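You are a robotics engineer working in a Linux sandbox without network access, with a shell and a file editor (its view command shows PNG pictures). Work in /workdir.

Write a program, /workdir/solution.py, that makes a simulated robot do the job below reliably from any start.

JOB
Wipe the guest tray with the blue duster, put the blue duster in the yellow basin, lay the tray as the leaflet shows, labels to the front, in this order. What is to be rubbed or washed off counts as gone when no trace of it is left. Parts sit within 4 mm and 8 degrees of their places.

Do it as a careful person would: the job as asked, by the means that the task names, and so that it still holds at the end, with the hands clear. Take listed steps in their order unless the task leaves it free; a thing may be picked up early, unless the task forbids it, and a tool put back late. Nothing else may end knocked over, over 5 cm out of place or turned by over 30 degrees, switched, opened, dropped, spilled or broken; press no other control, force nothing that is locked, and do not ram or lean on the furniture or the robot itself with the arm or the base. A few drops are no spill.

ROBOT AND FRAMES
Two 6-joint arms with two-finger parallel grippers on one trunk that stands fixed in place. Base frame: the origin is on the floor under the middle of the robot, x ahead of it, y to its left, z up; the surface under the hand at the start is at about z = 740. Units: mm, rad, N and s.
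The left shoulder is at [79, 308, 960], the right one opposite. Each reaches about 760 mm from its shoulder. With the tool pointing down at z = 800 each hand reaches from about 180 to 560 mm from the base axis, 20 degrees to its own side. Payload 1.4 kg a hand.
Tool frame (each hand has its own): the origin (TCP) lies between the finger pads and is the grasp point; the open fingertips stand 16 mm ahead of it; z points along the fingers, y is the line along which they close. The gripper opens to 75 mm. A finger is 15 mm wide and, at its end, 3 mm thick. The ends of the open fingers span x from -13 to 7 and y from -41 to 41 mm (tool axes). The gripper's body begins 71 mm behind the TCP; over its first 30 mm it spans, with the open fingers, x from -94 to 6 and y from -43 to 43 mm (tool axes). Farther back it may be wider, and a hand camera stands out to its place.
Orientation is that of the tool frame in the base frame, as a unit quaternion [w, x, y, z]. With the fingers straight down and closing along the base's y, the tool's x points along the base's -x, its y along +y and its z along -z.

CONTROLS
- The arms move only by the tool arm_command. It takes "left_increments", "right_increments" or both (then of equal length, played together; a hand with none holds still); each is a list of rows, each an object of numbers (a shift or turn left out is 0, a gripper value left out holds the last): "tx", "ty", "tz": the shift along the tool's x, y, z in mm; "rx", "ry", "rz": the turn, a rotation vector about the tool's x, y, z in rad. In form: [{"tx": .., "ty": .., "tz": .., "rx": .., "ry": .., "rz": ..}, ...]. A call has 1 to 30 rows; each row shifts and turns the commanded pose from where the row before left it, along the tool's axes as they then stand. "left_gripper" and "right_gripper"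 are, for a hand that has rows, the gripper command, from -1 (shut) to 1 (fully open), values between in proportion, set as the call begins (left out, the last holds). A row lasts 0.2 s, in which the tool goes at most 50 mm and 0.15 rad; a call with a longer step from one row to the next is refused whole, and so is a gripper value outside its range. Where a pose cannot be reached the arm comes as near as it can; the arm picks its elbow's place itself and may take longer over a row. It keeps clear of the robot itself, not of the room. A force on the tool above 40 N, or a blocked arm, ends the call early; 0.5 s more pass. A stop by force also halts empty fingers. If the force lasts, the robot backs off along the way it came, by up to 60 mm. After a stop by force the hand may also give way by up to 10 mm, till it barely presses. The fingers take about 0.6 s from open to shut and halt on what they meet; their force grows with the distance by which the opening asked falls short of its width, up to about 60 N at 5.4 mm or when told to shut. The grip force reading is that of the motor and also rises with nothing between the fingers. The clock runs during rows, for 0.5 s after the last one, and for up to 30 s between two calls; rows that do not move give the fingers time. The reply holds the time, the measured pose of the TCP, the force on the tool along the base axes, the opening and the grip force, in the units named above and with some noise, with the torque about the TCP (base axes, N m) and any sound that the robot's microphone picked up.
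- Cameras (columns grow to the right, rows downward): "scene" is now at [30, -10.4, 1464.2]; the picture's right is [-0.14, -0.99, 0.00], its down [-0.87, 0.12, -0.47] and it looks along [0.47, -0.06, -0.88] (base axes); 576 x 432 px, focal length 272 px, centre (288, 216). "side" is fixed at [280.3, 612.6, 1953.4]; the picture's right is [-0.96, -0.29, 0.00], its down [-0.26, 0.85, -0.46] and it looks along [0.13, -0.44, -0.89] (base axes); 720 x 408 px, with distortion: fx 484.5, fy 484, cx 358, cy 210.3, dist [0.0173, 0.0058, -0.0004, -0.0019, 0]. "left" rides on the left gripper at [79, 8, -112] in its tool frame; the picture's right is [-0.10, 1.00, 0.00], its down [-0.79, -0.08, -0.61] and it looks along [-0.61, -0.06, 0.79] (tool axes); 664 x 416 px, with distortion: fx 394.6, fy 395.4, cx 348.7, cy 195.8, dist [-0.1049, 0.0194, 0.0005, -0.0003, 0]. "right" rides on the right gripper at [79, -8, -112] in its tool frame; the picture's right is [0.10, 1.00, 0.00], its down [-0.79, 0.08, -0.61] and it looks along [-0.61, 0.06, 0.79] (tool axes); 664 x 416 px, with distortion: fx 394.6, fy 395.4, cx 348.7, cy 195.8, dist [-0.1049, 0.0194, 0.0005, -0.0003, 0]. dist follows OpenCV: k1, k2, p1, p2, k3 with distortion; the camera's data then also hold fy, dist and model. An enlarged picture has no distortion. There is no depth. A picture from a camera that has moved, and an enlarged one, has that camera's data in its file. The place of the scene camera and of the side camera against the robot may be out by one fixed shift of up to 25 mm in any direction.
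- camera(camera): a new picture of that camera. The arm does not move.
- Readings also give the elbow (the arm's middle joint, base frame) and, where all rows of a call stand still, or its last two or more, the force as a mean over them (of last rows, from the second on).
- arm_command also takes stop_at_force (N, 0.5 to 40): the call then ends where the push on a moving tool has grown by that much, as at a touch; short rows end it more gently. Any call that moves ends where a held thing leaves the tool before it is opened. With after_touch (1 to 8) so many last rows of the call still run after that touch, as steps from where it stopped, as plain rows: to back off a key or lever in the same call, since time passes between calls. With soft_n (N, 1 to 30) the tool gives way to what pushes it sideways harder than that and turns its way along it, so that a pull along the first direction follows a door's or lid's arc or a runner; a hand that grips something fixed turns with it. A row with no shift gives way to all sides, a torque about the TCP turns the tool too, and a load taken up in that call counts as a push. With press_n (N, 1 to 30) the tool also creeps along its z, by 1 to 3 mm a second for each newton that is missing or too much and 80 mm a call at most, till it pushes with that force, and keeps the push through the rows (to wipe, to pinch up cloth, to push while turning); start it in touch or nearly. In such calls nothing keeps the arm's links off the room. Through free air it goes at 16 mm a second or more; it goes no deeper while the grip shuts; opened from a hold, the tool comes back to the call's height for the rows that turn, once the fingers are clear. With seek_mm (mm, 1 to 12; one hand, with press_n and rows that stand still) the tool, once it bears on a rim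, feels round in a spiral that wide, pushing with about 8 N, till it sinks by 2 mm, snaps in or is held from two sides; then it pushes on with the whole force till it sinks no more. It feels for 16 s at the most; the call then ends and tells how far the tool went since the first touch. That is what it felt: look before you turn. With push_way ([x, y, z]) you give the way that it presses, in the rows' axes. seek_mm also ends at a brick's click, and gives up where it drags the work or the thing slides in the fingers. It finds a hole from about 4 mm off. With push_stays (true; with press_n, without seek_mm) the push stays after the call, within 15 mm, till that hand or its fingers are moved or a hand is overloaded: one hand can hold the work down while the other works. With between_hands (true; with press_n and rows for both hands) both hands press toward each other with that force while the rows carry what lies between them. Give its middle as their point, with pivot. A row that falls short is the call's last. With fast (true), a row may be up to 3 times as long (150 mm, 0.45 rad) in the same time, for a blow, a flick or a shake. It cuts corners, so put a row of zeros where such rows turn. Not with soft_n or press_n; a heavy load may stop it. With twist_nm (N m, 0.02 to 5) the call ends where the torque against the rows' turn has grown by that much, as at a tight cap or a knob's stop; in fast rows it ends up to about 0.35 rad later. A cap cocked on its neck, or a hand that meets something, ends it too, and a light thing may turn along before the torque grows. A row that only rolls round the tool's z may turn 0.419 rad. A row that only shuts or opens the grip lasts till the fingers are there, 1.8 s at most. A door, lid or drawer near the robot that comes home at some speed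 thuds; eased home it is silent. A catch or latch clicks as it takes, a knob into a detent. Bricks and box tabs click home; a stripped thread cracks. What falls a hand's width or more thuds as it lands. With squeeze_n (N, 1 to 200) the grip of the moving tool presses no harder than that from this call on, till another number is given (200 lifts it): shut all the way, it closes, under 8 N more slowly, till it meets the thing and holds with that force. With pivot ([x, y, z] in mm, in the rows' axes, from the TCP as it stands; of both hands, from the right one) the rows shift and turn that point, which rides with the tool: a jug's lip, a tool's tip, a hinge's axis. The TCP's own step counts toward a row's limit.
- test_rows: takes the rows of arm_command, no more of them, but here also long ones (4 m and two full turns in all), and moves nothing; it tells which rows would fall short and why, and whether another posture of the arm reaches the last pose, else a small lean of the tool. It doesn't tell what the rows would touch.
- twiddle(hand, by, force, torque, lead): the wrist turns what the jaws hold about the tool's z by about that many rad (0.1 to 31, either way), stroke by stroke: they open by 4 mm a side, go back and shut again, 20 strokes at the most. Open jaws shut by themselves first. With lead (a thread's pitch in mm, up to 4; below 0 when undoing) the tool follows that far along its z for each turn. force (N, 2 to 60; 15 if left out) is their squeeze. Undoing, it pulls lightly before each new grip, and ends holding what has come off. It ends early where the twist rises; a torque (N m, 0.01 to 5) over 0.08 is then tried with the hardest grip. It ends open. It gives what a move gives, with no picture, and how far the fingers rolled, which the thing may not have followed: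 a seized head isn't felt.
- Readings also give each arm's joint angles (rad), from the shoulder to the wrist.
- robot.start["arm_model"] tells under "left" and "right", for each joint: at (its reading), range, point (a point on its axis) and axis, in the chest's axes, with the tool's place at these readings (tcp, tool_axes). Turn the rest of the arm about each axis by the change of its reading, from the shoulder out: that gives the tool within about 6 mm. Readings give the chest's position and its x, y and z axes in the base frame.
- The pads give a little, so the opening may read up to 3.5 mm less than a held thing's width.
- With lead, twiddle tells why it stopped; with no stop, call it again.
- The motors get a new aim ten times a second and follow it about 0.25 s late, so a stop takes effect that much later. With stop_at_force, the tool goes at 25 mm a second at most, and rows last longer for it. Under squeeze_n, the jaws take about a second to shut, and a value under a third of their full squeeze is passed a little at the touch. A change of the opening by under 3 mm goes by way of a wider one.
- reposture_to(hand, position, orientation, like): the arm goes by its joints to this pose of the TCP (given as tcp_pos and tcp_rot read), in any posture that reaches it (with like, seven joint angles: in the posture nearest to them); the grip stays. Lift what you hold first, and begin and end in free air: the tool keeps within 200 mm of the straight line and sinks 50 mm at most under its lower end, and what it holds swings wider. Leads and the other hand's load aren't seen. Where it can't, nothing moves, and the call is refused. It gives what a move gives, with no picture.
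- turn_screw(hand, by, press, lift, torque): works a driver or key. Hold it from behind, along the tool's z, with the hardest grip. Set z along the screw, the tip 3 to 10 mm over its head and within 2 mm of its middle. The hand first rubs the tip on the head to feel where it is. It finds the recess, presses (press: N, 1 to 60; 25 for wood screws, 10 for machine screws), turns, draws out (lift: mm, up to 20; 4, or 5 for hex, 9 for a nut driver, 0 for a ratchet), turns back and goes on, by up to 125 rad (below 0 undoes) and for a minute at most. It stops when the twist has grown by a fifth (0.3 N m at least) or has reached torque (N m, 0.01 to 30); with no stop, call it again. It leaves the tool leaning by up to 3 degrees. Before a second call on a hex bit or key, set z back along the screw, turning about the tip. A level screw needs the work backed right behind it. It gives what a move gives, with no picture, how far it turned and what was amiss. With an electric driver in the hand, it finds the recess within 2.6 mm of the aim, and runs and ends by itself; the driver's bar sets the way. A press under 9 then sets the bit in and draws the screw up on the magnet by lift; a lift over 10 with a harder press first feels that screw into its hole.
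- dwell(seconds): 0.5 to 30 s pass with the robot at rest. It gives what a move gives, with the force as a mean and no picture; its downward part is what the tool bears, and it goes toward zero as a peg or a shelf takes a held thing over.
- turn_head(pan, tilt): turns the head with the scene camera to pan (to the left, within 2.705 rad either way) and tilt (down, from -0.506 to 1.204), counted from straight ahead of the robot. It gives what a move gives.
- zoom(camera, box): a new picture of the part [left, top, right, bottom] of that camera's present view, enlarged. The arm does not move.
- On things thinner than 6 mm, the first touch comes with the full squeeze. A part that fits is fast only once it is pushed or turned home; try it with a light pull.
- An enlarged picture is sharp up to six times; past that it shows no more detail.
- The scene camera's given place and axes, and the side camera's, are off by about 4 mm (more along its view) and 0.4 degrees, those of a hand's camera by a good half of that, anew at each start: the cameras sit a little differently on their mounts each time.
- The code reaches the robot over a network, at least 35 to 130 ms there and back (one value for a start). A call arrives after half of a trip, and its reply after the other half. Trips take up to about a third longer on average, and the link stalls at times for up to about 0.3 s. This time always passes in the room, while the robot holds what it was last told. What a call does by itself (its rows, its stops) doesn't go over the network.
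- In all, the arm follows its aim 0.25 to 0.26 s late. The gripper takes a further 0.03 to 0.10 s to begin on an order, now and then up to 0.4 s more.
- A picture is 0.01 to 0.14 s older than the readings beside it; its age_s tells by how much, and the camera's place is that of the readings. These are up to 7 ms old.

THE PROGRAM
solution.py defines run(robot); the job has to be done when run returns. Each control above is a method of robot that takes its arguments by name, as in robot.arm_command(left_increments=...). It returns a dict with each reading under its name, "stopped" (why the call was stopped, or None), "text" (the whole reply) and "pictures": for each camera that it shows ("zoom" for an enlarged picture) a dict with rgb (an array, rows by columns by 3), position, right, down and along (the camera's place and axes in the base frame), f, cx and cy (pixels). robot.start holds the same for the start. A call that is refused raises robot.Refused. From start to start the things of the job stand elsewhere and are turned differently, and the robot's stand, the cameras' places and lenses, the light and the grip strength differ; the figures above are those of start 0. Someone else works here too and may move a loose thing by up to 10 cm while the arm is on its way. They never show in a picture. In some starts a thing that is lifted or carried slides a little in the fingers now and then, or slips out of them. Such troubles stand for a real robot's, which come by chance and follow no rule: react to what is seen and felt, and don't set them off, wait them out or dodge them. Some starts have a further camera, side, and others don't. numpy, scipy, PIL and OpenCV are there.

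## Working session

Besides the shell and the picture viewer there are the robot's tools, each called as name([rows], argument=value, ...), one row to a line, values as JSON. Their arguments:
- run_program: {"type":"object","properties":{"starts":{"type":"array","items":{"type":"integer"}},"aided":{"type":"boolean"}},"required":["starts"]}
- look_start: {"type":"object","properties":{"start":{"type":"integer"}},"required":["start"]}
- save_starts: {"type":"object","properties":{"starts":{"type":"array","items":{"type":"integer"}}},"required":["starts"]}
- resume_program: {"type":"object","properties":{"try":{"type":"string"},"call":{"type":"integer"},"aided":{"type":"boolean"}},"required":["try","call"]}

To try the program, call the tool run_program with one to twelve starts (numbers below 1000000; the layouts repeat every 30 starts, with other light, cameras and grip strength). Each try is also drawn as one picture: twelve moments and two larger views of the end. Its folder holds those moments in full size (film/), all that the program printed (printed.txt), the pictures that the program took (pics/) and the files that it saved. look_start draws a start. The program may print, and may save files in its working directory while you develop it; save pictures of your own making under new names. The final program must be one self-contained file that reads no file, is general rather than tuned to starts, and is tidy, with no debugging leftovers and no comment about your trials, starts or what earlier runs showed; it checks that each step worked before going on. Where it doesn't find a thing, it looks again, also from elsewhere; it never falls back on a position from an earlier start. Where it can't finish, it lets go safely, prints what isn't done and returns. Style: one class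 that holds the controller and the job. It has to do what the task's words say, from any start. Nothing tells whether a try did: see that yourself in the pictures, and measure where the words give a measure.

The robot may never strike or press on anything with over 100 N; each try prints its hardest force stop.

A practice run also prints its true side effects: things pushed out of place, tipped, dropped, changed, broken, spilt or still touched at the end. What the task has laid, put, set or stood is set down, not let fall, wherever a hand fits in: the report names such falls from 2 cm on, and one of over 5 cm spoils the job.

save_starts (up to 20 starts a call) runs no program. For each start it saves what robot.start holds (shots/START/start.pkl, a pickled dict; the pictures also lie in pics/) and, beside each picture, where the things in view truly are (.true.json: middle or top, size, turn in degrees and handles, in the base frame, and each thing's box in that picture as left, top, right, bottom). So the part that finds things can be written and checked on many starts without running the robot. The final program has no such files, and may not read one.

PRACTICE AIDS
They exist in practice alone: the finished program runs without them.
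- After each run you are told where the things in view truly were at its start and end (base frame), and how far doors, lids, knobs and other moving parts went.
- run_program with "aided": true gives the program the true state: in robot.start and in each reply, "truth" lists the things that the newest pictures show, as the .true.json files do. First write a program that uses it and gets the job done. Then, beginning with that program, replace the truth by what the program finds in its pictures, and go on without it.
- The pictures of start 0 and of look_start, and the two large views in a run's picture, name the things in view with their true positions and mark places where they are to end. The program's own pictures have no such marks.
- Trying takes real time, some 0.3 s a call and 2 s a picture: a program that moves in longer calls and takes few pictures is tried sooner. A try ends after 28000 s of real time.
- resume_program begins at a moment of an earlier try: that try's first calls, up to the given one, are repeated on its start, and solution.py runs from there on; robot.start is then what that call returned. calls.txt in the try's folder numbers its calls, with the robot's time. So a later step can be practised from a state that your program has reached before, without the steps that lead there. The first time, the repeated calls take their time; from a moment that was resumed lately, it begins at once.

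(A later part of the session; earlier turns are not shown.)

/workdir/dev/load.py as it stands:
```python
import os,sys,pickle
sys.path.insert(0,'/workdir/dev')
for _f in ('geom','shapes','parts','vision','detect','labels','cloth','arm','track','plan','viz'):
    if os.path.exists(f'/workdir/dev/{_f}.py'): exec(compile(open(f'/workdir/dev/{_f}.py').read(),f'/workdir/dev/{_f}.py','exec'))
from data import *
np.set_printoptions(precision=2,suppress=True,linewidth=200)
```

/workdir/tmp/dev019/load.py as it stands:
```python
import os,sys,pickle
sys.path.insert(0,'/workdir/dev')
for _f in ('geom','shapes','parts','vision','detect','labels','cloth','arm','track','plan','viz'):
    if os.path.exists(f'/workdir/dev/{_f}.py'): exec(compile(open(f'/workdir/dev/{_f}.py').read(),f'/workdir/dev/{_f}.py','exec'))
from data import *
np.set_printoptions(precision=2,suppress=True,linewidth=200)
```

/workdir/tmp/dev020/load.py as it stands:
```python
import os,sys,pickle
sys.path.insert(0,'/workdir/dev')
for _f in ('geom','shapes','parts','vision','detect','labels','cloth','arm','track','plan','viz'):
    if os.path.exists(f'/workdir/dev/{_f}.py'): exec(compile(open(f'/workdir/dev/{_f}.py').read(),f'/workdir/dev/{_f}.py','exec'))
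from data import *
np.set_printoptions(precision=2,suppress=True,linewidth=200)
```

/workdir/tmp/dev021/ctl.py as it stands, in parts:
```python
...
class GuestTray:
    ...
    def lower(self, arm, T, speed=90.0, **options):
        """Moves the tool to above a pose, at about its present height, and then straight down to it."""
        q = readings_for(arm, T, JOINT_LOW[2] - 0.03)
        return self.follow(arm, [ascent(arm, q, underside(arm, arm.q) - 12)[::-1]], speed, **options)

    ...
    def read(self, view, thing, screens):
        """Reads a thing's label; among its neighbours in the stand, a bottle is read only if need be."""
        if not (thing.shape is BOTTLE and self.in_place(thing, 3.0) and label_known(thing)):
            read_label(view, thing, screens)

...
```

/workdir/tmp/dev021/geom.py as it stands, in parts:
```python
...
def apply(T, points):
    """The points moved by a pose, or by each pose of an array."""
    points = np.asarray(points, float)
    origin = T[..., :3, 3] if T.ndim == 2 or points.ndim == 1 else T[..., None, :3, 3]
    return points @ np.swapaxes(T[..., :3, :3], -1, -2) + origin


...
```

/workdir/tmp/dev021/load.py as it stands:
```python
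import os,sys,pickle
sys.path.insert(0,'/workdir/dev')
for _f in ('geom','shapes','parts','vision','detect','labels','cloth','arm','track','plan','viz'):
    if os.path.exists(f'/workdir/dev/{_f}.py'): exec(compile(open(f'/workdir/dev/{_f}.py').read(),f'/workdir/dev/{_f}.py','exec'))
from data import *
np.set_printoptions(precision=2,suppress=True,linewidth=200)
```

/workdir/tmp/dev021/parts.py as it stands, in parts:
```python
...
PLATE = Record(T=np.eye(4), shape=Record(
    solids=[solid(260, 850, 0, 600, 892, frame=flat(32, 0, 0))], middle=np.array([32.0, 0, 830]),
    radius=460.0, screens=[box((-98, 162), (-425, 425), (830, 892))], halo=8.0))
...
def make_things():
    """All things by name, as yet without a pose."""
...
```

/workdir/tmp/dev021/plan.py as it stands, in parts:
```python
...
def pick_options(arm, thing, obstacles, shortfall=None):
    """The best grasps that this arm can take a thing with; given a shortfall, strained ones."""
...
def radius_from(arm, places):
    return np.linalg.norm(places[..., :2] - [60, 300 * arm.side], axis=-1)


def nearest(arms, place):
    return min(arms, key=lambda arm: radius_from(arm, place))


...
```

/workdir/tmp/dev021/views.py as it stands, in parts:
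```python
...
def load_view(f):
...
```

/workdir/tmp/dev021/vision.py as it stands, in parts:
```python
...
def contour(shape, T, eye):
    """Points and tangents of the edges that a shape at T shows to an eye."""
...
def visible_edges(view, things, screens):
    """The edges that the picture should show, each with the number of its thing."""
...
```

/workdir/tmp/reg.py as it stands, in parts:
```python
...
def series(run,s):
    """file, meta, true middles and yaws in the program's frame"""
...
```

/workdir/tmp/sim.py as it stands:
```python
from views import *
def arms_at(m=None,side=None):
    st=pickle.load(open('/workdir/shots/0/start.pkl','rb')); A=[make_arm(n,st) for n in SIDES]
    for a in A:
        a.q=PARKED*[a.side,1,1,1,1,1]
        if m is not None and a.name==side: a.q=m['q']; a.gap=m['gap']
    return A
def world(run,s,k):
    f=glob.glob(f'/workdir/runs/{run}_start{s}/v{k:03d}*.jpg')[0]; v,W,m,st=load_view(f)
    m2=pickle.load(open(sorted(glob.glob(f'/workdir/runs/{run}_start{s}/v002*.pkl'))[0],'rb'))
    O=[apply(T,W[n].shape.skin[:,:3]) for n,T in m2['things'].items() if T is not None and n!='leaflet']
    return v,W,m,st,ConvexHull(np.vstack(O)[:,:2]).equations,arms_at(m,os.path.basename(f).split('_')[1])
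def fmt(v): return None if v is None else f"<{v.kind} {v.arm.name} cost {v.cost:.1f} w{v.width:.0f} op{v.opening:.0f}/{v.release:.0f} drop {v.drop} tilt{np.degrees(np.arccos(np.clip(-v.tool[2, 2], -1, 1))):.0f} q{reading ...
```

```bash
cd /workdir; cat > tmp/jumps.py <<'E'
from reg import *
import sys
run=sys.argv[1]
for s in map(int,sys.argv[2:]):
    L=open(f'/workdir/runs/{run}_start{s}/trace.txt').read().split('\n')
    looks={}
    for i,l in enumerate(L):
        m=re.match(r'  look (v\d+)\S* (<[^>]*>) (.*)',l)
        if m:
            fits=[];j=i-1
            while L[j].startswith('   fit'): fits.append(L[j]); j-=1
            looks[m.group(1)]=(m.group(2),m.group(3),fits[::-1])
    for f,m,true in series(run,s):
        k=os.path.basename(f)[:4]
        if k not in looks: continue
        ag,notes,fits=looks[k]
        for n,c,d in re.findall(r'([a-z][a-z ]+):([\d.]+)\[([^]]*)\]',notes):
            d=np.array(d.split(),float)
            if np.linalg.norm(d)>4 and n in true:
                e=true[n].err[:2]; ff=[x for x in fits if x.startswith('   fit '+n)]
                v,W,_,st=load_view(f); tot=len(contour(W[n].shape,W[n].T,v.T[:3,3])[0]); cnt=len(visible_edges(v,[W[n]],v.screens).points)
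                print(s,os.path.basename(f)[:-4],'held' if m['held'] else '',n,'c',c,'jump',round(np.linalg.norm(d)),'err before',round(np.linalg.norm(e-d)),'after',round(np.linalg.norm(e)),f'n{cnt}/{tot}','wide' if ff else '', 'BAD' if np.linalg.norm(e)>np.linalg.norm(e-d) else '')
E
tmp/both.sh jumps.py 0 1 2>&1 | head -3; cat tmp/both.sh; ./py ../tmp/jumps.py 021 0 1 2 3 7 10 13 15 16 17 21 25
```

```text
#!/bin/bash
# usage: both.sh script n...   (splits the starts over two processes)
S=$1; shift; A=(); B=(); i=0
for n in "$@"; do if (( i % 2 == 0 )); then A+=($n); else B+=($n); fi; i=$((i+1)); done
/workdir/py ../tmp/$S "${A[@]}" > /tmp/o0.txt 2>&1 &
/workdir/py ../tmp/$S "${B[@]}" > /tmp/o1.txt 2>&1; wait
cat /tmp/o0.txt /tmp/o1.txt | sort -n -s -k1,1
0 v096_right_dental_kit held carton rack c 0.83 jump 24 err before 1 after 23 n49/218 wide BAD
0 v109_right_dental_kit held carton rack c 0.87 jump 24 err before 1 after 23 n47/218 wide BAD
0 v120_right_dental_kit held carton rack c 0.81 jump 24 err before 1 after 23 n49/218 wide BAD
0 v124_right_vanity_kit  carton rack c 0.98 jump 5 err before 23 after 25 n99/218  BAD
0 v124_right_vanity_kit  vanity kit c 0.51 jump 5 err before 24 after 25 n51/73 wide BAD
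0 v167_right_shampoo  shampoo c 0.98 jump 7 err before 6 after 1 n68/108  
3 v056_left_soap_dish  soap dish c 1.32 jump 5 err before 6 after 1 n143/143  
3 v101_left_carton_rack  carton rack c 1.21 jump 11 err before 12 after 1 n128/242 wide 
3 v105_left_vanity_kit  vanity kit c 0.99 jump 7 err before 8 after 1 n56/73  
7 v061_left_vanity_kit held carton rack c 1.25 jump 4 err before 3 after 1 n226/280  
7 v091_left_dental_kit  carton rack c 1.21 jump 5 err before 4 after 1 n48/297  
7 v108_right_shower_cap  vanity kit c 1.15 jump 5 err before 4 after 1 n38/73  
7 v108_right_shower_cap  shower cap c 1.15 jump 6 err before 5 after 1 n56/73  
10 v023_left_carton_rack  carton rack c 1.29 jump 69 err before 77 after 8 n178/242 wide 
10 v024_left_carton_rack  carton rack c 1.33 jump 26 err before 25 after 1 n205/242 wide 
13 v049_left_soap_dish  soap dish c 1.16 jump 5 err before 5 after 1 n134/147  
15 v022_left_carton_rack  soap dish c 1.16 jump 5 err before 3 after 1 n79/154  
16 v080_left_dental_kit held carton rack c 0.94 jump 60 err before 0 after 60 n59/280 wide BAD
16 v082_left_dental_kit  carton rack c 0.68 jump 6 err before 60 after 60 n148/297  
16 v082_left_dental_kit  vanity kit c 0.41 jump 6 err before 60 after 59 n65/102 wide 
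16 v082_left_dental_kit  shower cap c 0.91 jump 4 err before 60 after 57 n57/102  
16 v088_left_carton_rack  carton rack c 1.14 jump 61 err before 60 after 0 n218/242 wide 
17 v198_right_back_cover held front glass c 0.90 jump 8 err before 1 after 7 n56/141 wide BAD
17 v200_right_back_cover held front glass c 0.73 jump 8 err before 7 after 2 n120/143  
17 v202_right_back_cover held front glass c 0.88 jump 11 err before 1 after 12 n136/143 wide BAD
17 v204_left_front_glass  front glass c 0.56 jump 6 err before 11 after 7 n139/141  
17 v205_left_front_glass  front glass c 0.85 jump 8 err before 7 after 2 n141/141 wide 
21 v085_left_shower_cap held carton rack c 1.34 jump 7 err before 7 after 1 n35/218 wide 
21 v089_left_shower_cap held carton rack c 1.03 jump 6 err before 9 after 5 n17/218 wide 
21 v089_left_shower_cap held vanity kit c 0.89 jump 9 err before 10 after 1 n35/73 wide 
21 v092_left_carton_rack  carton rack c 1.33 jump 6 err before 5 after 1 n87/242  
21 v107_left_conditioner held bottle stand c 1.21 jump 5 err before 5 after 0 n120/310 wide 
21 v108_left_conditioner held bottle stand c 1.24 jump 4 err before 5 after 0 n115/310  
25 v104_left_shower_gel held bottle stand c 1.23 jump 28 err before 2 after 29 n30/250 wide BAD
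25 v108_left_conditioner  bottle stand c 1.04 jump 30 err before 29 after 1 n164/310 wide 
```

```bash
cd /workdir; cat tmp/ov.py; grep -n "v19[5-9]\|v20[0-6]" runs/021_start17/trace.txt | cut -c1-230; ./py ../tmp/ov.py 021 0.75 17:198 17:200 17:202 17:204
```

```text
# usage: ov.py run scale pat...  overlay model on saved views
from load import *
run=sys.argv[1]; s=float(sys.argv[2]); I=[]
for p in sys.argv[3:]:
    r=run
    if ':' in p: r,p=run+'_start'+p.split(':')[0],p.split(':')[1]
    d=f'/workdir/runs/{r}'; f=sorted(glob.glob(f'{d}/v*{p}*.jpg'))[0]
    m=pickle.load(open(f[:-3]+'pkl','rb')); c=m['centre']+0.5
    v=make_view(dict(rgb=cv2.imread(f)[:,:,::-1],f=m['f'],cx=c[0],cy=c[1]),m['T']); W=make_things()
    for n,T in m['things'].items(): W[n].T=T
    if m.get('held'): W[m['held']].T=m['tool']@m['grip']
    th=[t for t in W.values() if t.T is not None]
    sc=th+([Record(T=m['tool'],shape=hand_shape(m['gap']))] if 'tool' in m else [])
    im=(255*(v.rgb/255)**0.75).astype('u1'); e=visible_edges(v,th,sc)
    im=cv2.resize(im,None,fx=s,fy=s,interpolation=cv2.INTER_CUBIC if s>1 else cv2.INTER_AREA)
    for u in e.pixels:
        c=((u+0.5)*s-0.5)*16; cv2.circle(im,(int(c[0]),int(c[1])),12,(255,0,0),-1,cv2.LINE_AA,4)
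    cv2.putText(im,r[4:]+' '+os.path.basename(f)[:-4],(4,14),0,0.5,(255,0,255),1,cv2.LINE_AA); I.append(im)
save('/workdir/tmp/a.png',sheet(I,1700))
1147:  look v195_right_back_cover <sup 0.85 n75 [-0.2 -0.2 -1.6] [ 0.  2. -0.]>  back cover:1.07[ 1.6 -0.1] 
1157:  look v196_right_back_cover <sup 0.62 n356 [ 0.2  1.2 -0.8] [3. 7. 1.]>  back glass:0.84[ 1.4 -1.7] front glass:0.42[0. 0.] 
1161:  look v197_right_back_cover <sup 0.61 n355 [ 0.2 -0.7  1.3] [-1.  1. -3.]>  back glass:0.91[0.3 0.1] front glass:0.38[0. 0.] 
1172:  look v198_right_back_cover <sup 0.58 n346 [0.1 0.8 0.3] [ 2.  3. -2.]>  back glass:0.44[0. 0.] front glass:0.90[ 3.7 -6.9] 
1183:  look v199_right_back_cover <sup 0.67 n362 [-0.1 -0.2  0.2] [-2.  2. -0.]>  back glass:0.78[ 1.1 -1.1] 
1192:  look v200_right_back_cover <sup 0.59 n644 [ 0.5  0.1 -0.3] [-7. -0. -0.]>  back glass:0.57[-1.5  1.2] front glass:0.73[-4.4  6.4] 
1196:  look v201_right_back_cover <sup 0.64 n672 [0.1 0.6 1. ] [-1. -3.  3.]>  back glass:1.09[-0.3  1.4] 
1204:  look v202_right_back_cover <sup 0.60 n630 [ 0.7 -0.3 -0.5] [-0.  4. -0.]>  back glass:1.39[-0.3 -0.4] front glass:0.88[-8.3  6.5] 
1209:  look v203_right_back_cover <sup 0.67 n731 [ 0.1 -0.1  0.3] [ 0.  1. -0.]>  back cover:1.02[-0.1 -1. ] 
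1219:  look v204_left_front_glass <sup 0.64 n548 [0.2 1.5 0.6] [-3. -0.  1.]>  front glass:0.56[ 5.7 -0.1] back cover:0.90[-0.5  1.5] 
1222:  look v205_left_front_glass <sup 0.59 n471 [-0.3  0.  -0.2] [-3.  2.  1.]>  front glass:0.85[ 2.  -7.5] 
1231:  look v206_right_front_cover <sup 0.82 n132 [ 0.3 -0.9  1.2] [-2. -3. -2.]>  front cover:1.04[0.  0.9] 
```

View /workdir/tmp/a.png

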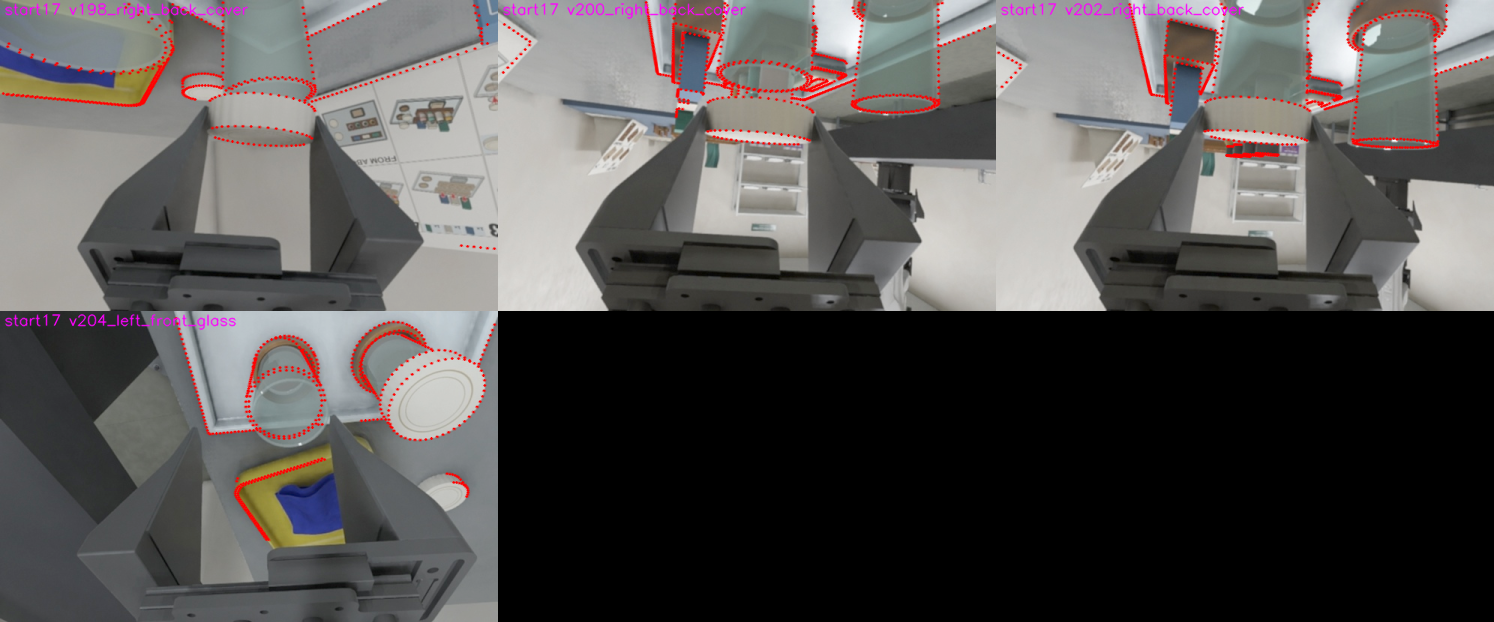

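```bash
cd /workdir; for s in 0 1 2 3 7 10 13 15 16 17 21 25; do echo "== $s"; python3 tmp/tr.py 021 $s | grep -i "COVER:" | cut -c1-330; done
```

```text
== 0
1290 BACK COVER: T[lay R c0.6 w59 op75/75 tilt0] P[lay] E OK[0.1 0.6 0 ] due [-1.7 -1.9] 0.2v215 
1366 FRONT COVER: T[lay R c1.6 w59 op75/75 tilt30] P[lay] E OK[-0.9 0.5 0 ] due [ 0.6 -1.2] 0.2v228 S
== 1
884 BACK COVER: T[lay R c2.3 w59 op75/75 tilt30] P[lay] E ixv161 P[lay] ixv162 P[lay] E F(back coverv166) sxv166 
945 BACK COVER: S V F(back coverv168) sxv168 
1029 BACK COVER: S V F(back coverv182) sxv182 
1112 BACK COVER: S V F(back coverv196) sxv196 
1195 FRONT COVER: T[lay R c0.6 w59 op75/75 tilt0] P[lay] E OK[-0.7 0.5 -0 ] due [1.2 0.9] 0.2v214 
1228 BACK COVER: S 
1236 BACK COVER: S 
1242 BACK COVER: S 
1248 BACK COVER: S 
1254 BACK COVER: S S
== 2
623 BACK COVER: T[lay R c0.9 w59 op75/75 tilt15] P[lay] E OK[ 0.2 -0.4 0 ] due [-0 -1.9] 0.1v112 
657 FRONT COVER: T[aside R c12.4 w59 op75/75 tilt55] P[aside] NOT[355.4 107.6 -82.2] due [ 115 -354.9] 1.3v116 
680 FRONT COVER: T[lay R c0.6 w59 op75/75 tilt0] P[lay] E OK[ 0.6 -0.7 0 ] due [-0.2 -1.6] 0.0v122 S
== 3
1091 BACK COVER: T[lay R c1.4 w59 op75/75 tilt25] P[lay] E OK[ 1.3 -0.5 0 ] due [ 0.7 -3.1] 0.3v186 
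1127 FRONT COVER: T[lay R c6.1 w59 op75/75 tilt50] P[lay] E ixv191 GIVEBACK NOT[284.4 340.7 -82.2] due [ 357.3 -269.7] 2.8v192 
1175 FRONT COVER: T[lay R c6.1 w59 op75/75 tilt50] P[lay] E E E OK[0.8 0.3 0 ] due [6.9 1.9] 0.1v201 S 
== 7
1135 BACK COVER: T[lay R c3.6 w59 op75/75 tilt35] P[lay] E OK[ 0.1 -1 0 ] due [ 0.7 -0.9] 0.1v188 
1176 FRONT COVER: T[lay R c2.6 w59 op75/75 tilt25] P[lay] E OK[-0.1 0.7 0 ] due [ 0.4 -0.6] 0.0v195 
1210 BACK COVER: T[lay R c0.7 w59 op75/75 tilt0] P[lay] E E OK[1.3 0 0 ] due [ 1.4 -1.2] 0.0v202 
== 10
826 BACK COVER: T[lay R c2.1 w59 op75/75 tilt25] P[lay] E ixv145 P[lay] E E E ixv150 ex P[lay] E E OK[-0.1 -2.6 0 ] due [ 7.2 10.5] 0.2v155 
960 FRONT COVER: T[lay R c0.6 w59 op75/75 tilt0] P[lay] E OK[-1.2 -0.5 0 ] due [-2.2 0.4] 0.1v165 
== 13
882 BACK COVER: T[lay R c0.6 w59 op75/75 tilt0] P[lay] E OK[0.6 0.9 0 ] due [ 1.8 -1.2] 0.1v162 
915 FRONT COVER: T[lay R c0.6 w59 op75/75 tilt0] P[lay] E OK[ 0.6 0.6 -0 ] due [ 1.3 -0.4] 0.3v168 S
== 15
843 BACK COVER: T[lay R c0.8 w59 op75/75 tilt10] P[lay] E OK[ 2.3 -0.3 0 ] due [-0.7 -1.9] 0.1v149 
877 FRONT COVER: V NOT[157.9 410.4 -82.2] due [ 413.2 -150.7] 1.0v150 
884 FRONT COVER: V NOT[158.1 409.9 -82.2] due [ 412.8 -150.9] 1.0v151 
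891 FRONT COVER: V NOT[158 409.6 -82.2] due [ 412.5 -150.9] 1.0v152 
898 FRONT COVER: V NOT[158 409.7 -82.2] due [ 412.5 -150.9] 1.0v153 
905 FRONT COVER: V NOT[158 410 -82.2] due [ 412.8 -150.8] 1.0v154 
912 FRONT COVER: V NOT[158 409.8 -82.2] due [ 412.6 -150.9] 1.0v155 
919 FRONT COVER: V NOT[158 410.1 -82.2] due [ 413 -150.9] 1.0v156 
926 FRONT COVER: V NOT[158.1 409.5 -82.2] due [ 412.3 -150.9] 1.0v157 
933 FRONT COVER: V NOT[158 409.3 -82.2] due [ 412.2 -150.9] 1.0v158 S 
948 BACK COVER: T[lay R c0.9 w59 op75/75 tilt5] Txv160 OK[ 0.7 -1.6 -0 ] due [-0.9 -2 ] 0.1v160 S
== 16
1253 BACK COVER: T[lay R c1.6 w59 op75/75 tilt25] P[lay] E OK[-1.4 -0.9 0 ] due [-1.8 2.1] 0.1v208 
1288 FRONT COVER: T[lay R c0.6 w59 op75/75 tilt0] P[lay] E OK[1.4 0.4 0 ] due [ 0.5 -1.9] 0.1v214 S
== 17
1141 BACK COVER: T[lay R c3.9 w59 op75/75 tilt35] P[lay] E E ixv199 ex P[lay] E OK[0.3 0.4 0 ] due [ 0.4 -1.6] 0.3v203 
1225 FRONT COVER: T[lay R c0.6 w59 op75/75 tilt0] P[lay] E OK[1.4 0.3 0 ] due [ 1 -1.6] 0.1v211 
== 21
965 BACK COVER: T[lay R c1.8 w59 op75/75 tilt30] P[lay] E OK[-0.4 0 0 ] due [ 1.1 -1 ] 0.0v173 
1002 FRONT COVER: T[lay R c0.6 w59 op75/75 tilt0] P[lay] E OK[0.3 1 0 ] due [ 2.4 -1.1] 0.1v179 S
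== 25
982 BACK COVER: T[draw R c12.6 w59 op75/75 tilt55] Txv169 NOT[288.4 316.8 -82.2] due [ 315.3 -290.6] 0.3v169 
998 BACK COVER: S F(back coverv170) V NOT[288.7 333.3 -82.2] due [ 331.8 -290.9] 0.3v171 
1013 BACK COVER: V NOT[288.6 332.5 -82.2] due [ 331 -290.8] 0.3v172 
1020 BACK COVER: V NOT[288.8 332.6 -82.2] due [ 331.1 -291.1] 0.3v173 
1027 FRONT COVER: T[lay R c0.6 w59 op75/75 tilt0] P[lay] E OK[ 1.2 -1 -0 ] due [-0.6 -1 ] 0.1v179 
1083 BACK COVER: V NOT[290.1 331.2 -82.2] due [ 330.7 -291.1] 0.3v183 
1092 BACK COVER: V NOT[289.8 331.6 -82.2] due [ 331.1 -290.9] 0.3v184 
1099 BACK COVER: V NOT[290 331.3 -82.2] due [ 330.8 -291.1] 0.3v185 
1106 BACK COVER: V NOT[290 331.3 -82.2] due [ 330.8 -291.1] 0.3v186 
1113 BACK COVER: V NOT[290.3 331 -82.2] due [ 330.5 -291.4] 0.3v187 S
```

```bash
cd /workdir; cat > tmp/tilts.py <<'E'
import subprocess,re,collections,sys
D=collections.defaultdict(list)
run=sys.argv[1]
for s in sys.argv[2:]:
    t=subprocess.run(['python3','tmp/tr.py',run,s],capture_output=True,text=True).stdout
    for l in t.split('\n'):
        m=re.match(r'\d+ ([A-Z ]+): .*?T\[lay . c([\d.]+) w(\d+) \S+ tilt(\d+)\] P\[lay\] (.*)',l)
        if m:
            n=m.group(1).lower(); k='carton' if n.endswith(('kit','cap')) else n.split()[-1]
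            k='bottle' if k in('conditioner','gel','shampoo','lotion') else k
            r=m.group(5); ok=bool(re.match(r'(E )?OK',r))
            D[k].append((int(m.group(4)),ok,s,int(m.group(3)),re.sub(r'\[[^]]*\]| due|v\d+| [\d.]+','',r)[:40]))
for k,v in D.items():
    print(k,' '.join(f"{a}-{b}:{sum(x[1] for x in v if a<=x[0]<=b)}/{sum(1 for x in v if a<=x[0]<=b)}" for a,b in((0,10),(15,20),(25,30),(35,40),(45,90))))
    for x in sorted(v):
        if not x[1]: print('     ',x)
E
python3 tmp/tilts.py 021 0 1 2 3 7 10 13 15 16 17 21 25
```

```text
rack 0-10:6/6 15-20:3/3 25-30:2/2 35-40:0/0 45-90:0/0
stand 0-10:11/11 15-20:1/1 25-30:0/0 35-40:0/0 45-90:0/0
dish 0-10:5/6 15-20:4/4 25-30:2/3 35-40:0/0 45-90:1/1
      (5, False, '3', 58, 'NOT  ')
      (30, False, '0', 4, 'NOT  ')
coaster 0-10:13/13 15-20:2/2 25-30:2/2 35-40:3/3 45-90:4/4
carton 0-10:16/23 15-20:12/18 25-30:4/6 35-40:0/0 45-90:1/1
      (0, False, '1', 22, 'E E OK  ')
      (0, False, '16', 22, 'P P P NOT  ')
      (0, False, '16', 22, 'P P P NOT  ')
      (0, False, '16', 22, 'P P P NOT  ')
      (0, False, '16', 22, 'P P P NOT  ')
      (5, False, '17', 22, '<<ng left the tool; the commanded pose i')
      (10, False, '21', 22, 'E E ix P E E NOT  ')
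      (15, False, '16', 22, 'ix ex P ')
      (20, False, '0', 22, 'ix ex P ')
      (20, False, '0', 22, 'ix ex P ')
      (20, False, '0', 22, 'ix ex P ')
      (20, False, '15', 45, 'P E E OK  ')
      (20, False, '7', 22, '<<ng left the tool; the commanded pose i')
      (25, False, '3', 22, 'E E E E P E ix ex P E E E E P NOT  ')
      (30, False, '7', 22, 'E E E E P E E E E P GIVEBACK NOT  ')
bottle 0-10:33/37 15-20:4/5 25-30:8/11 35-40:0/1 45-90:2/3
      (0, False, '10', 35, '<<ng left the tool; the commanded pose i')
      (0, False, '13', 35, '<<ng left the tool; the commanded pose i')
      (0, False, '7', 35, 'E NOT  ')
      (10, False, '17', 35, '<<ng left the tool; the commanded pose i')
      (20, False, '17', 24, '<<ng left the tool; the commanded pose i')
      (30, False, '0', 24, 'E NOT  ')
      (30, False, '25', 24, 'E NOT  ')
      (30, False, '25', 35, 'E ix P ')
      (40, False, '15', 24, 'E NOT  ')
      (45, False, '10', 35, '<<ng left the tool; the commanded pose i')
soap 0-10:10/10 15-20:1/1 25-30:1/1 35-40:0/1 45-90:0/0
      (35, False, '3', 58, 'ix P P P NOT  ')
glass 0-10:9/9 15-20:3/3 25-30:6/8 35-40:0/1 45-90:1/5
      (25, False, '3', 53, 'E NOT  ')
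      (30, False, '15', 53, 'E NOT  ')
      (35, False, '25', 53, '<<ng left the tool; the commanded pose i')
      (55, False, '0', 53, 'E NOT  ')
      (55, False, '10', 53, 'E F(front glass) sx ')
      (55, False, '13', 53, 'E F(back glass) sx ')
      (55, False, '16', 53, 'E F(front glass) sx ')
cover 0-10:11/12 15-20:1/1 25-30:5/7 35-40:1/2 45-90:0/2
      (0, False, '7', 59, 'E E OK  ')
      (25, False, '10', 59, 'E ix P E E E ix ex P E E OK  ')
      (30, False, '1', 59, 'E ix P ix P E F(back cover) sx ')
      (35, False, '17', 59, 'E E ix ex P E OK  ')
      (50, False, '3', 59, 'E E E OK  S ')
      (50, False, '3', 59, 'E ix GIVEBACK NOT  ')
```

```bash
cd /workdir; sed -n 1,60p tmp/mock.py; cat dev/data.py
```

```text
# control-flow fuzz: perfect kinematics, faked vision with random failures
import sys,os,pickle,random,traceback,time
os.makedirs('/tmp/mock',exist_ok=True); os.chdir('/tmp/mock')
src=open('/workdir/solution.py').read()
src=src[:src.index('# ---- development only')]
s=int(sys.argv[1]); P=float(sys.argv[2]); V=len(sys.argv)>3; random.seed(s)
G={}; exec(compile(src,'solution.py','exec'),G); globals().update({k:v for k,v in G.items() if not k.startswith('__')})
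start=pickle.load(open(f'/workdir/shots/{s}/start.pkl','rb'))
Tc,TR=pickle.load(open(f'/workdir/tmp/w{s}.pkl','rb')); TR={n:t for n,(t,i) in TR.items()}
class Robot:
    class Refused(Exception): pass
    def __init__(s): s.start=start; s.q={n:read_joints(start,n) for n in SIDES}; s.cmd={n:tool_pose(SIDES[n],s.q[n]) for n in SIDES}; s.gap={n:75. for n in SIDES}; s.t=0
    def reply(s,stopped=None):
        r=dict(stopped=stopped,text='',clock=s.t)
        for n,k in SIDES.items():
            q=s.q[n]; r[n+'_joint angles']=[-k*q[0],q[1],0,q[2],q[3],np.pi/2-k*q[4],-k*q[5]]; r[n+'_tcp_pos']=tool_pose(k,q)[:3,3]; r[n+'_finger_gap']=s.gap[n]
        return r
    def go(s,n):
        q=solve_joints(SIDES[n],s.cmd[n])
        if np.isfinite(q).all(): s.q[n]=np.clip(s.q[n],q-FRICTION-SAG,q+FRICTION-SAG)
    def arm_command(s,**k):
        for n in SIDES:
            if n+'_gripper' in k:
                s.gap[n]=(k[n+'_gripper']+1)*37.5
                if s.gap[n]==0 and random.random()>P: s.gap[n]=cur[0]
            assert len(k.get(n+'_increments',[]))<=30
            for r in k.get(n+'_increments',[]):
                v=np.array([r[x] for x in ROW_KEYS]); assert np.isfinite(v).all() and np.linalg.norm(v[:3])<=50 and np.linalg.norm(v[3:])<=0.15
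                s.cmd[n]=s.cmd[n]@pose(rot(v[3:]),v[:3]); s.go(n); s.t+=0.2
                if random.random()<P/150:
                    if random.random()<0.5: s.gap[n]=0.
                    return s.reply('stop')
        s.t+=0.7; return s.reply()
    def reposture_to(s,hand,position,orientation,like):
        if random.random()<P: raise s.Refused('no')
        w,x,y,z=orientation; s.cmd[hand]=pose(Rotation.from_quat([x,y,z,w]).as_matrix(),position); s.go(hand); return s.reply()
    def turn_head(s,**k): pass
    def camera(s,camera): return dict(pictures={camera:start['pictures'][camera]})
    def zoom(s,camera,box): return dict(pictures=dict(zoom={**start['pictures'][camera]}))
cur=[0]
_take=GuestTray.take
LOG=[]
def take(self,t,m): LOG.append(f'{t.name}:{m.kind}/{m.arm.name[0]}{m.cost:.0f}') if hasattr(m,'kind') else 0; cur[0]=10. if t is self.duster else m.width; return _take(self,t,m)
GuestTray.take=take
_lg=GuestTray.let_go
def let_go(self,arm,T,o): TR[arm.held.name]=T; _lg(self,arm,T,o)
GuestTray.let_go=let_go
def fit(view,things,*a,**k):
    bad=random.random()<P/3
    return Record(step=np.zeros(6),information=np.zeros((6,6)),support=0.1 if bad else 0.9,count=300,each=[Record(T=t.T,doubt=1.,count=100,support=0.05 if random.random()<P/40 else 0.9) for t in things],motion=np.eye(4))
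def find(view,maps,missing,known,*a):
    for t in missing:
        if random.random()>P and TR.get(t.name) is not None:
            t.T=TR[t.name]
            if t.tries and random.random()<P*2 and t.T[2,3]<741: t.T=flat(*t.T[:2,3],TABLE,random.random()*6)@random.choice(t.shape.rests)
def find_tray(v,m,t): t.T=TR['tray']; v.T=Tc
def find_leaflet(v,t): t.T=TR['leaflet']
TR['duster']=TR['basin']@flat(0,0,4)
def read_label(v,t,s):
    if t.label is not None and random.random()<(0.6 if P else 1): t.label=t.label*0; t.label[0,len(t.name)%2 if t.shape is not BOTTLE else 17*len(t.name)%180]=20
import glob,json,cv2,pickle,numpy as np
def loadpic(f):
    p=json.load(open(f[:-4]+'.json'))
    for k in('position','right','down','along'): p[k]=np.array(p[k])
    p['rgb']=cv2.imread(f)[:,:,::-1].copy(); return p
def mosaic(s):
    d=sorted(glob.glob(f'/workdir/runs/*_start{s}/mosaic.png'))[-1]
    m=pickle.load(open(d[:-3]+'pkl','rb'))['mosaic']; m['rgb']=cv2.imread(d)[:,:,::-1].copy(); return m
def truth(s):
    T={}
    for c in ['scene','side','left','right']:
        try:
            for t in json.load(open(f'/workdir/shots/{s}/pics/000_{c}.true.json'))['things']: T[t['name']]=t
        except FileNotFoundError: pass
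    return T
def save(f,rgb): cv2.imwrite(f,np.ascontiguousarray(rgb[:,:,::-1]))
def loadv(run,pat):
    from load import make_view,make_things
    d=sorted(glob.glob('/workdir/runs/'+run+'*'))[-1]; f=sorted(glob.glob(f'{d}/v*{pat}*.jpg'))[0]
    m=pickle.load(open(f[:-3]+'pkl','rb')); c=m['centre']+0.5
    v=make_view(dict(rgb=cv2.imread(f)[:,:,::-1],f=m['f'],cx=c[0],cy=c[1]),m['T']); W=make_things()
    for n,T in m['things'].items():
        if n in W: W[n].T=T
    return v,W,m
```

```bash
cd /workdir; cat > tmp/far.py <<'E'
from sim import *
import sys
def layout(s):
    Tc,TR=pickle.load(open(f'/workdir/tmp/w{s}.pkl','rb')); W=make_things()
    for n,(t,i) in TR.items(): W[n].T=t
    O=[apply(t.T,t.shape.skin[:,:3]) for n,t in W.items() if t.T is not None and n!='leaflet']
    return W,ConvexHull(np.vstack(O)[:,:2]).equations,arms_at()
if __name__=='__main__':
  for s in map(int,sys.argv[1:]):
    W,region,A=layout(s); out=[]
    for n,t in W.items():
        if t.T is None or not t.holder: continue
        a=nearest(A,t.T[:3,3]); r=radius_from(a,t.T[:3,3])
        if r>630:
            ob=[o for o in W.values() if o.T is not None and o is not t]+[PLATE]
            c=[pick_options(a,t,ob,sf).costs.min(initial=np.inf) for sf in (None,0.0,20.0)]
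            out.append(f"{n.split()[-1] if 'kit' not in n else n.split()[0]} r{r:.0f} "+'/'.join(f'{x:.0f}' for x in c))
    print(s,'; '.join(out))
E
tmp/both.sh far.py $(seq 0 29)
```

```text
0 glass r684 1/2/2
1 coaster r687 3/4/4; shampoo r637 1/2/2
2 cover r703 inf/5/6
3 dish r728 inf/inf/inf; conditioner r728 3/7/7; cover r682 3/3/3
4 cover r635 2/3/3
5 dish r644 2/3/3; coaster r662 2/3/3; glass r676 1/2/3
6 glass r707 2/3/3
7 coaster r644 4/5/6
8 cap r638 1/2/2; cover r634 2/3/3
9 
10 coaster r707 inf/7/7; glass r708 2/3/4
11 dish r690 5/6/6; coaster r662 2/3/3
12 
13 dish r672 5/6/6; soap r638 1/2/2; glass r708 2/5/5
14 coaster r709 5/6/6
15 dental r679 2/3/3; glass r647 1/2/2; cover r730 inf/inf/16
16 coaster r669 3/4/4; glass r681 1/2/2
17 coaster r739 inf/inf/17; soap r708 4/4/4; cover r639 2/3/3
18 glass r710 2/3/4
19 dish r673 4/5/5; coaster r696 3/4/4; dental r637 2/2/3; glass r687 1/2/3; cover r637 2/3/3
20 dental r635 1/2/3; glass r716 2/4/4
21 coaster r704 inf/7/7; dental r637 1/2/2; soap r677 inf/6/5
22 conditioner r642 1/2/2
23 coaster r655 4/5/5
24 soap r660 1/2/2; glass r682 1/2/3
25 dish r700 4/4/4; cover r723 inf/inf/12
26 cover r673 2/3/3
27 glass r631 1/2/2
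28 
29 
```

```bash
cd /workdir; python3 tmp/tr.py 021 17 | grep -i "coaster:" | cut -c1-260;  python3 tmp/tr.py 021 3 | grep -i "dish:" | cut -c1-260; python3 tmp/tr.py 021 21 | grep -i "coaster:\|soap:" | cut -c1-260; sed -n 982,998p runs/021_start25/trace.txt | cut -c1-220; cat dev/ctl_wipe.py | sed -n 1,60p
```

```text
264 BACK COASTER: T[lay R c2.9 w60 op75/75 tilt25] P[lay] OK[-0.3 0.1 0 ] due [0.1 0.3] 0.1v058 
306 FRONT COASTER: T[draw R c11.8 w6 op30/30 tilt57] Txv061 NOT[310.4 482.8 -4 ] due [ 459.2 -344.4] 4.1v061 
325 FRONT COASTER: S T[aside R c15.3 w6 op30/26 tilt57] P[aside] NOT[301.7 176.2 -4 ] due [ 154.1 -313.6] 4.1v066 
353 FRONT COASTER: T[lay R c1.2 w60 op75/75 tilt0] P[lay] OK[-0.4 0.6 0 ] due [0.7 0.4] 0.6v072 S 
239 SOAP DISH: T[aside L c11.6 w4 op28/24 tilt55] P[aside] NOT[-224.7 -37 -4 ] due [-48 222.6] 26.5v050 
260 SOAP DISH: T[lay L c1.2 w58 op75/70 tilt5] P[lay] NOT[-4.3 -2.3 0 ] due [-2.5 4.2] 0.3v056 
292 SOAP DISH: T[lay L c2.7 w4 op28/24 tilt0] P[lay] OK[0.3 0.5 0 ] due [ 0.5 -0.3] 0.6v061 
244 BACK COASTER: T[lay R c4.2 w60 op75/75 tilt35] P[lay] OK[-0.1 0 0 ] due [0 0.1] 0.9v054 
277 FRONT COASTER: T[aside R c16.3 w60 op75/72 tilt58] Txv056 NOT[109.6 369.1 -4 ] due [ 369.1 -109.6] 0.0v056 
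290 FRONT COASTER: S F(front coasterv057) T[aside R c18.1 w6 op30/26 tilt57] P[aside] NOT[-15 -13.8 0 ] due [-13.8 15 ] 0.1v061 
320 FRONT COASTER: T[lay L c2.7 w6 op30/26 tilt0] P[lay] OK[1 0 0.] due [ 0 -1.] 0.3v066 S 
825 SOAP: T[aside L c13.1 w58 op72/75 tilt52] P[aside] NOT[-258.2 -60.8 -8 ] due [-60.9 257.9] 26.1v147 
849 SOAP: T[lay L c2.0 w38 op62/58 tilt0] P[lay] OK[-1.1 -0.4 0 ] due [-1.6 0.5] 0.3v152 
lay( back cover )
take( back cover <draw right cost 12.6 w59 op75/75 tilt55 to [ 690. -355.  740.]> )
  #649 1116.8 rep hand=right like=[-2.3584236725088106, 0.3060063494494324, 0.0, 1.594221963399335, 1.2335746126331266, 1.5592292907368563, -0.014061805115604075] tcp [-157. -518.  948.] lag [-2.  9. -5. -3. -1.  4.] F [
  #650 1123.0 arm right_i=28 tcp [ 612. -339.  886.] lag [  4.  14. -14.  -9.   9.   3.] F [-2.9, 0.7, 0.6] gap 0.1 
  look v168_right_back_cover <sup 0.89 n77 [-0.  -0.   0.7] [ 1. -1. -0.]>  back cover:1.12[-1.6 -0. ] 
  #652 1125.8 arm right_g=1.0 right_i=10 tcp [ 756. -364.  783.] lag [ -4.  10.  14. -16. -11.  -1.] F [2.2, -0.9, -0.4] gap 74.7 
  look v169_right_back_cover <sup 0.78 n71 [ 0.2  0.1 -0.6] [ 1.  3. -0.]>  back cover:0.97[ 1.4 -0.2] 
  #654 1127.1 arm right_i=3 tcp [ 757. -363.  761.] lag [ -1.   9.  14. -21. -11.   5.] F [-0.8, -0.1, 1.3] gap 74.7 
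  #655 1128.2 arm right_i=2 tcp [ 755. -361.  761.] lag [ -1.  -0.   4.   4. -11.   0.] F [2.8, -0.6, -1.1] gap 74.7 
  #656 1129.2 arm right_i=2 tcp [ 753. -361.  759.] lag [-0. -3. -0.  7. -3.  0.] F [1.0, 0.4, 0.0] gap 74.7 
 settle -> 2
  #657 1134.6 arm squeeze=9.0 right_g=-1.0 right_i=2 tcp [ 751. -362.  755.] lag [  1.  -3. -12.   8.  -1.   0.] F [0.1, -0.6, -0.8] gap 0.0 
  #658 1135.8 arm right_g=-0.73 right_i=2 tcp [ 751. -362.  755.] lag [  1.  -3. -12.   8.  -1.   0.] F [0.9, -0.2, -0.2] gap 10.2 
  #659 1137.8 arm right_i=7 tcp [ 743. -360.  877.] lag [ -1. -19. -17.  16.  -3.   0.] F [1.7, 0.0, -0.8] gap 10.2 
 take -> False
 NOT LAID back cover [288.4 316.8 -82.2] due [ 315.3 -290.6] 0.3
lay( back cover )

    # ------------------------------------------------------------ wiping

    def move_duster(self, arm, targets):
        """Lays the duster, which the arm holds, down at one of these poses."""
        move = best_place(arm, DUSTER, self.in_hand(arm), targets, self.obstacles(), False)
        if move:
            move.release = 55.0
            self.put(move)

    def fetch_duster(self, arm):
        """Gets the duster into this hand, by way of the tray if only the other arm reaches it."""
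        other = self.arms[arm is self.arms[0]]
        for _ in range(8):
            if self.disturbed or self.missing([self.duster]):
                self.survey()
            if arm.held:
                return True
            if other.held:
                spots = apply(self.tray.T, level_grid(((-90, 91), (-45, 46)), 15, TRAY.floor).reshape(-1, 3))
                spot = spots[np.maximum(radius_from(arm, spots), radius_from(other, spots)).argmin()]
                self.move_duster(other, flat(*spot, heading(self.tray.T) + np.arange(24) * np.pi / 12))
                self.disturbed = True
                continue
            for hand in (arm, other) if self.duster.T is not None else ():
                picks = pick_options(hand, self.duster, self.obstacles(self.duster))
                if picks.costs.min(initial=np.inf) < (3 if hand is arm else np.inf):
                    spins = np.abs(readings_for(hand, picks.tools)[:, 5])
                    self.take(self.duster, move_with(hand, picks, np.argmin(picks.costs + 0.2 * spins)))
                    break
        return False

    def rub(self, arm, patch, R):
        """Rubs over a patch of the tray with the duster, and tells whether that went through."""
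        def tools(corners, press):
            return pose(R, apply(self.tray.T, np.c_[corners, np.full(len(corners), RUB_LEVEL - press)]))

        corners = strokes(patch)
        if not self.travel(arm, readings_for(arm, tools(corners, -28)[0])):
            self.still_holds(arm)
            return False
        view = self.look(arm)
        if view.clarity.get("tray", 1.0) < 0.4 or np.linalg.norm(view.agreement.step[:3]) > 6:
            self.rise(arm)
            before = self.tray.T
            self.survey()
            if np.linalg.norm(between(before, self.tray.T)[:3]) > 3:
                return False
            self.travel(arm, readings_for(arm, tools(corners, -28)[0]))
        poses = np.vstack([tools(corners[:1], -28), tools(corners, RUB_PRESS)])
        legs = [reachable_part(arm, tool_line(a, b, 10.0, 0.1)) for a, b in zip(poses, poses[1:])]
        finished = self.follow(arm, legs, 120.0, free=False)
        return self.still_holds(arm) and finished

    def rub_all(self, patches):
        """Shares the patches out between the arms; the one nearer to the basin begins."""
        for patch in patches:
            corners = np.array([[x, y, RUB_LEVEL] for x in np.linspace(patch.low[0], patch.high[0], 4)
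                                for y in np.linspace(patch.low[1], patch.high[1], 4)])
            patch.plans = [plan_rub(arm, apply(self.tray.T, corners), self.obstacles(self.duster)) for arm in self.arms]
```

```bash
cd /workdir; python3 tmp/tr.py 021 2 | grep -i "rack:" | cut -c1-200 | head -4; n=$(grep -n "^take( carton rack" runs/021_start2/trace.txt | head -1 | cut -d: -f1); sed -n "$n,+17p" runs/021_start2/trace.txt | cut -c1-200; ./py ../tmp/ov.py 021 0.6 2:002
```

```text
103 CARTON RACK: T[aside L c14.3 w40 op64/60 tilt51] Txv022 NOT[-312.1 261.1 -4 ] due [255.2 317 ] 23.2v022 
117 CARTON RACK: V NOT[-312 261.2 -4 ] due [255.2 316.9] 23.2v023 
124 CARTON RACK: V NOT[-312 261.2 -4 ] due [255.3 316.8] 23.2v024 
131 CARTON RACK: V NOT[-311.8 261.1 -4 ] due [255.2 316.6] 23.2v025 
take( carton rack <set aside left cost 14.3 w40 op64/60 tilt51 to [340. 555. 740.]> )
  #111 320.4 rep hand=left like=[-2.355982136373878, 0.3143145930647519, 0.0, 1.597637837712034, 1.223546304796692, 1.5599896010123664, 0.009001804334201018] tcp [-157.  520.  944.] lag [ 3. -1. -9.  
  #112 327.0 arm left_in=30 tcp [355. 327. 931.] lag [-308.   84.  -19.  -73.   -6.  192.] F [-1.2, 0.7, -0.4] gap 74.9 
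  #113 328.6 arm left_in=5 tcp [373. 236. 909.] lag [-8.  7. -6. -8. -8.  3.] F [-0.2, 0.7, -0.4] gap 74.9 
  look v019_left_ <sup 0.91 n269 [3.5 5.1 0.1] [ 20.   0. -45.]>  
  #115 331.6 arm left_in=11 tcp [306. 225. 894.] lag [  1.  -9.  10. -17.  -5.  -2.] F [1.2, 0.0, 0.4] gap 74.9 
  look v020_left_ <sup 0.74 n804 [ 3.1 -3.2 -1. ] [-8.  9. -4.]>  
  #117 334.6 arm left_in=11 tcp [371. 173. 910.] lag [  6.  17. -22.  20.   4.  -6.] F [-1.4, 0.5, 0.0] gap 74.9 
  look v021_left_ <sup 0.89 n588 [ 0.1  1.  -0.4] [ 1. -4.  0.]>  
  #119 339.3 arm left_in=20 tcp [559. 493. 895.] lag [  4.  19. -15.  -5.   9.   8.] F [-0.3, -0.2, 0.3] gap 74.9 
  look v022_left_carton_rack <sup 0.83 n824 [-1.3 -2.4 -2.1] [-5.  4. -1.]>  carton rack:1.34[0.2 0.5] 
 take -> False
 NOT LAID carton rack [-312.1  261.1   -4. ] due [255.2 317. ] 23.2
lay( carton rack )
 hindrances -> []
visit( carton rack )
  #121 347.2 arm left_in=11 tcp [519. 406. 974.] lag [ -5. -16. -14.  14. -11.  -6.] F [-1.9, -0.3, -1.1] gap 74.9 
  look v023_left_carton_rack <sup 0.90 n417 [-0.1 -0.5 -1.8] [ 0. -1. -0.]>  carton rack:1.33[ 0.1 -0.1] 
```

View /workdir/tmp/a.png

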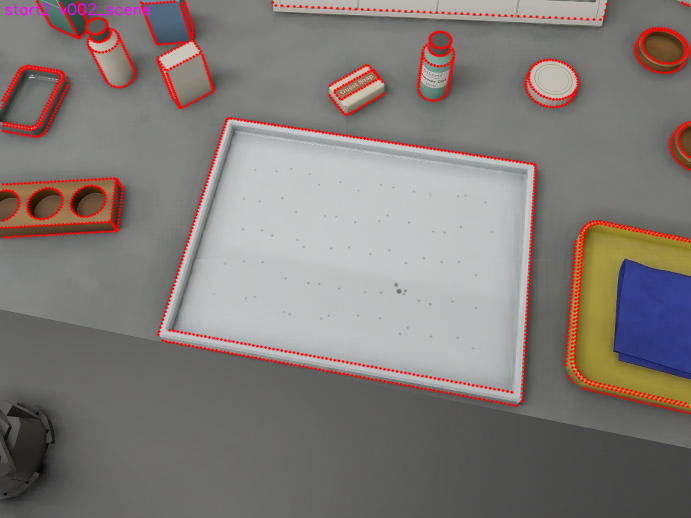

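```bash
cd /workdir; ./py ../tmp/ov.py 021 1.0 2:022 2:023
```

```text
(no output)
```

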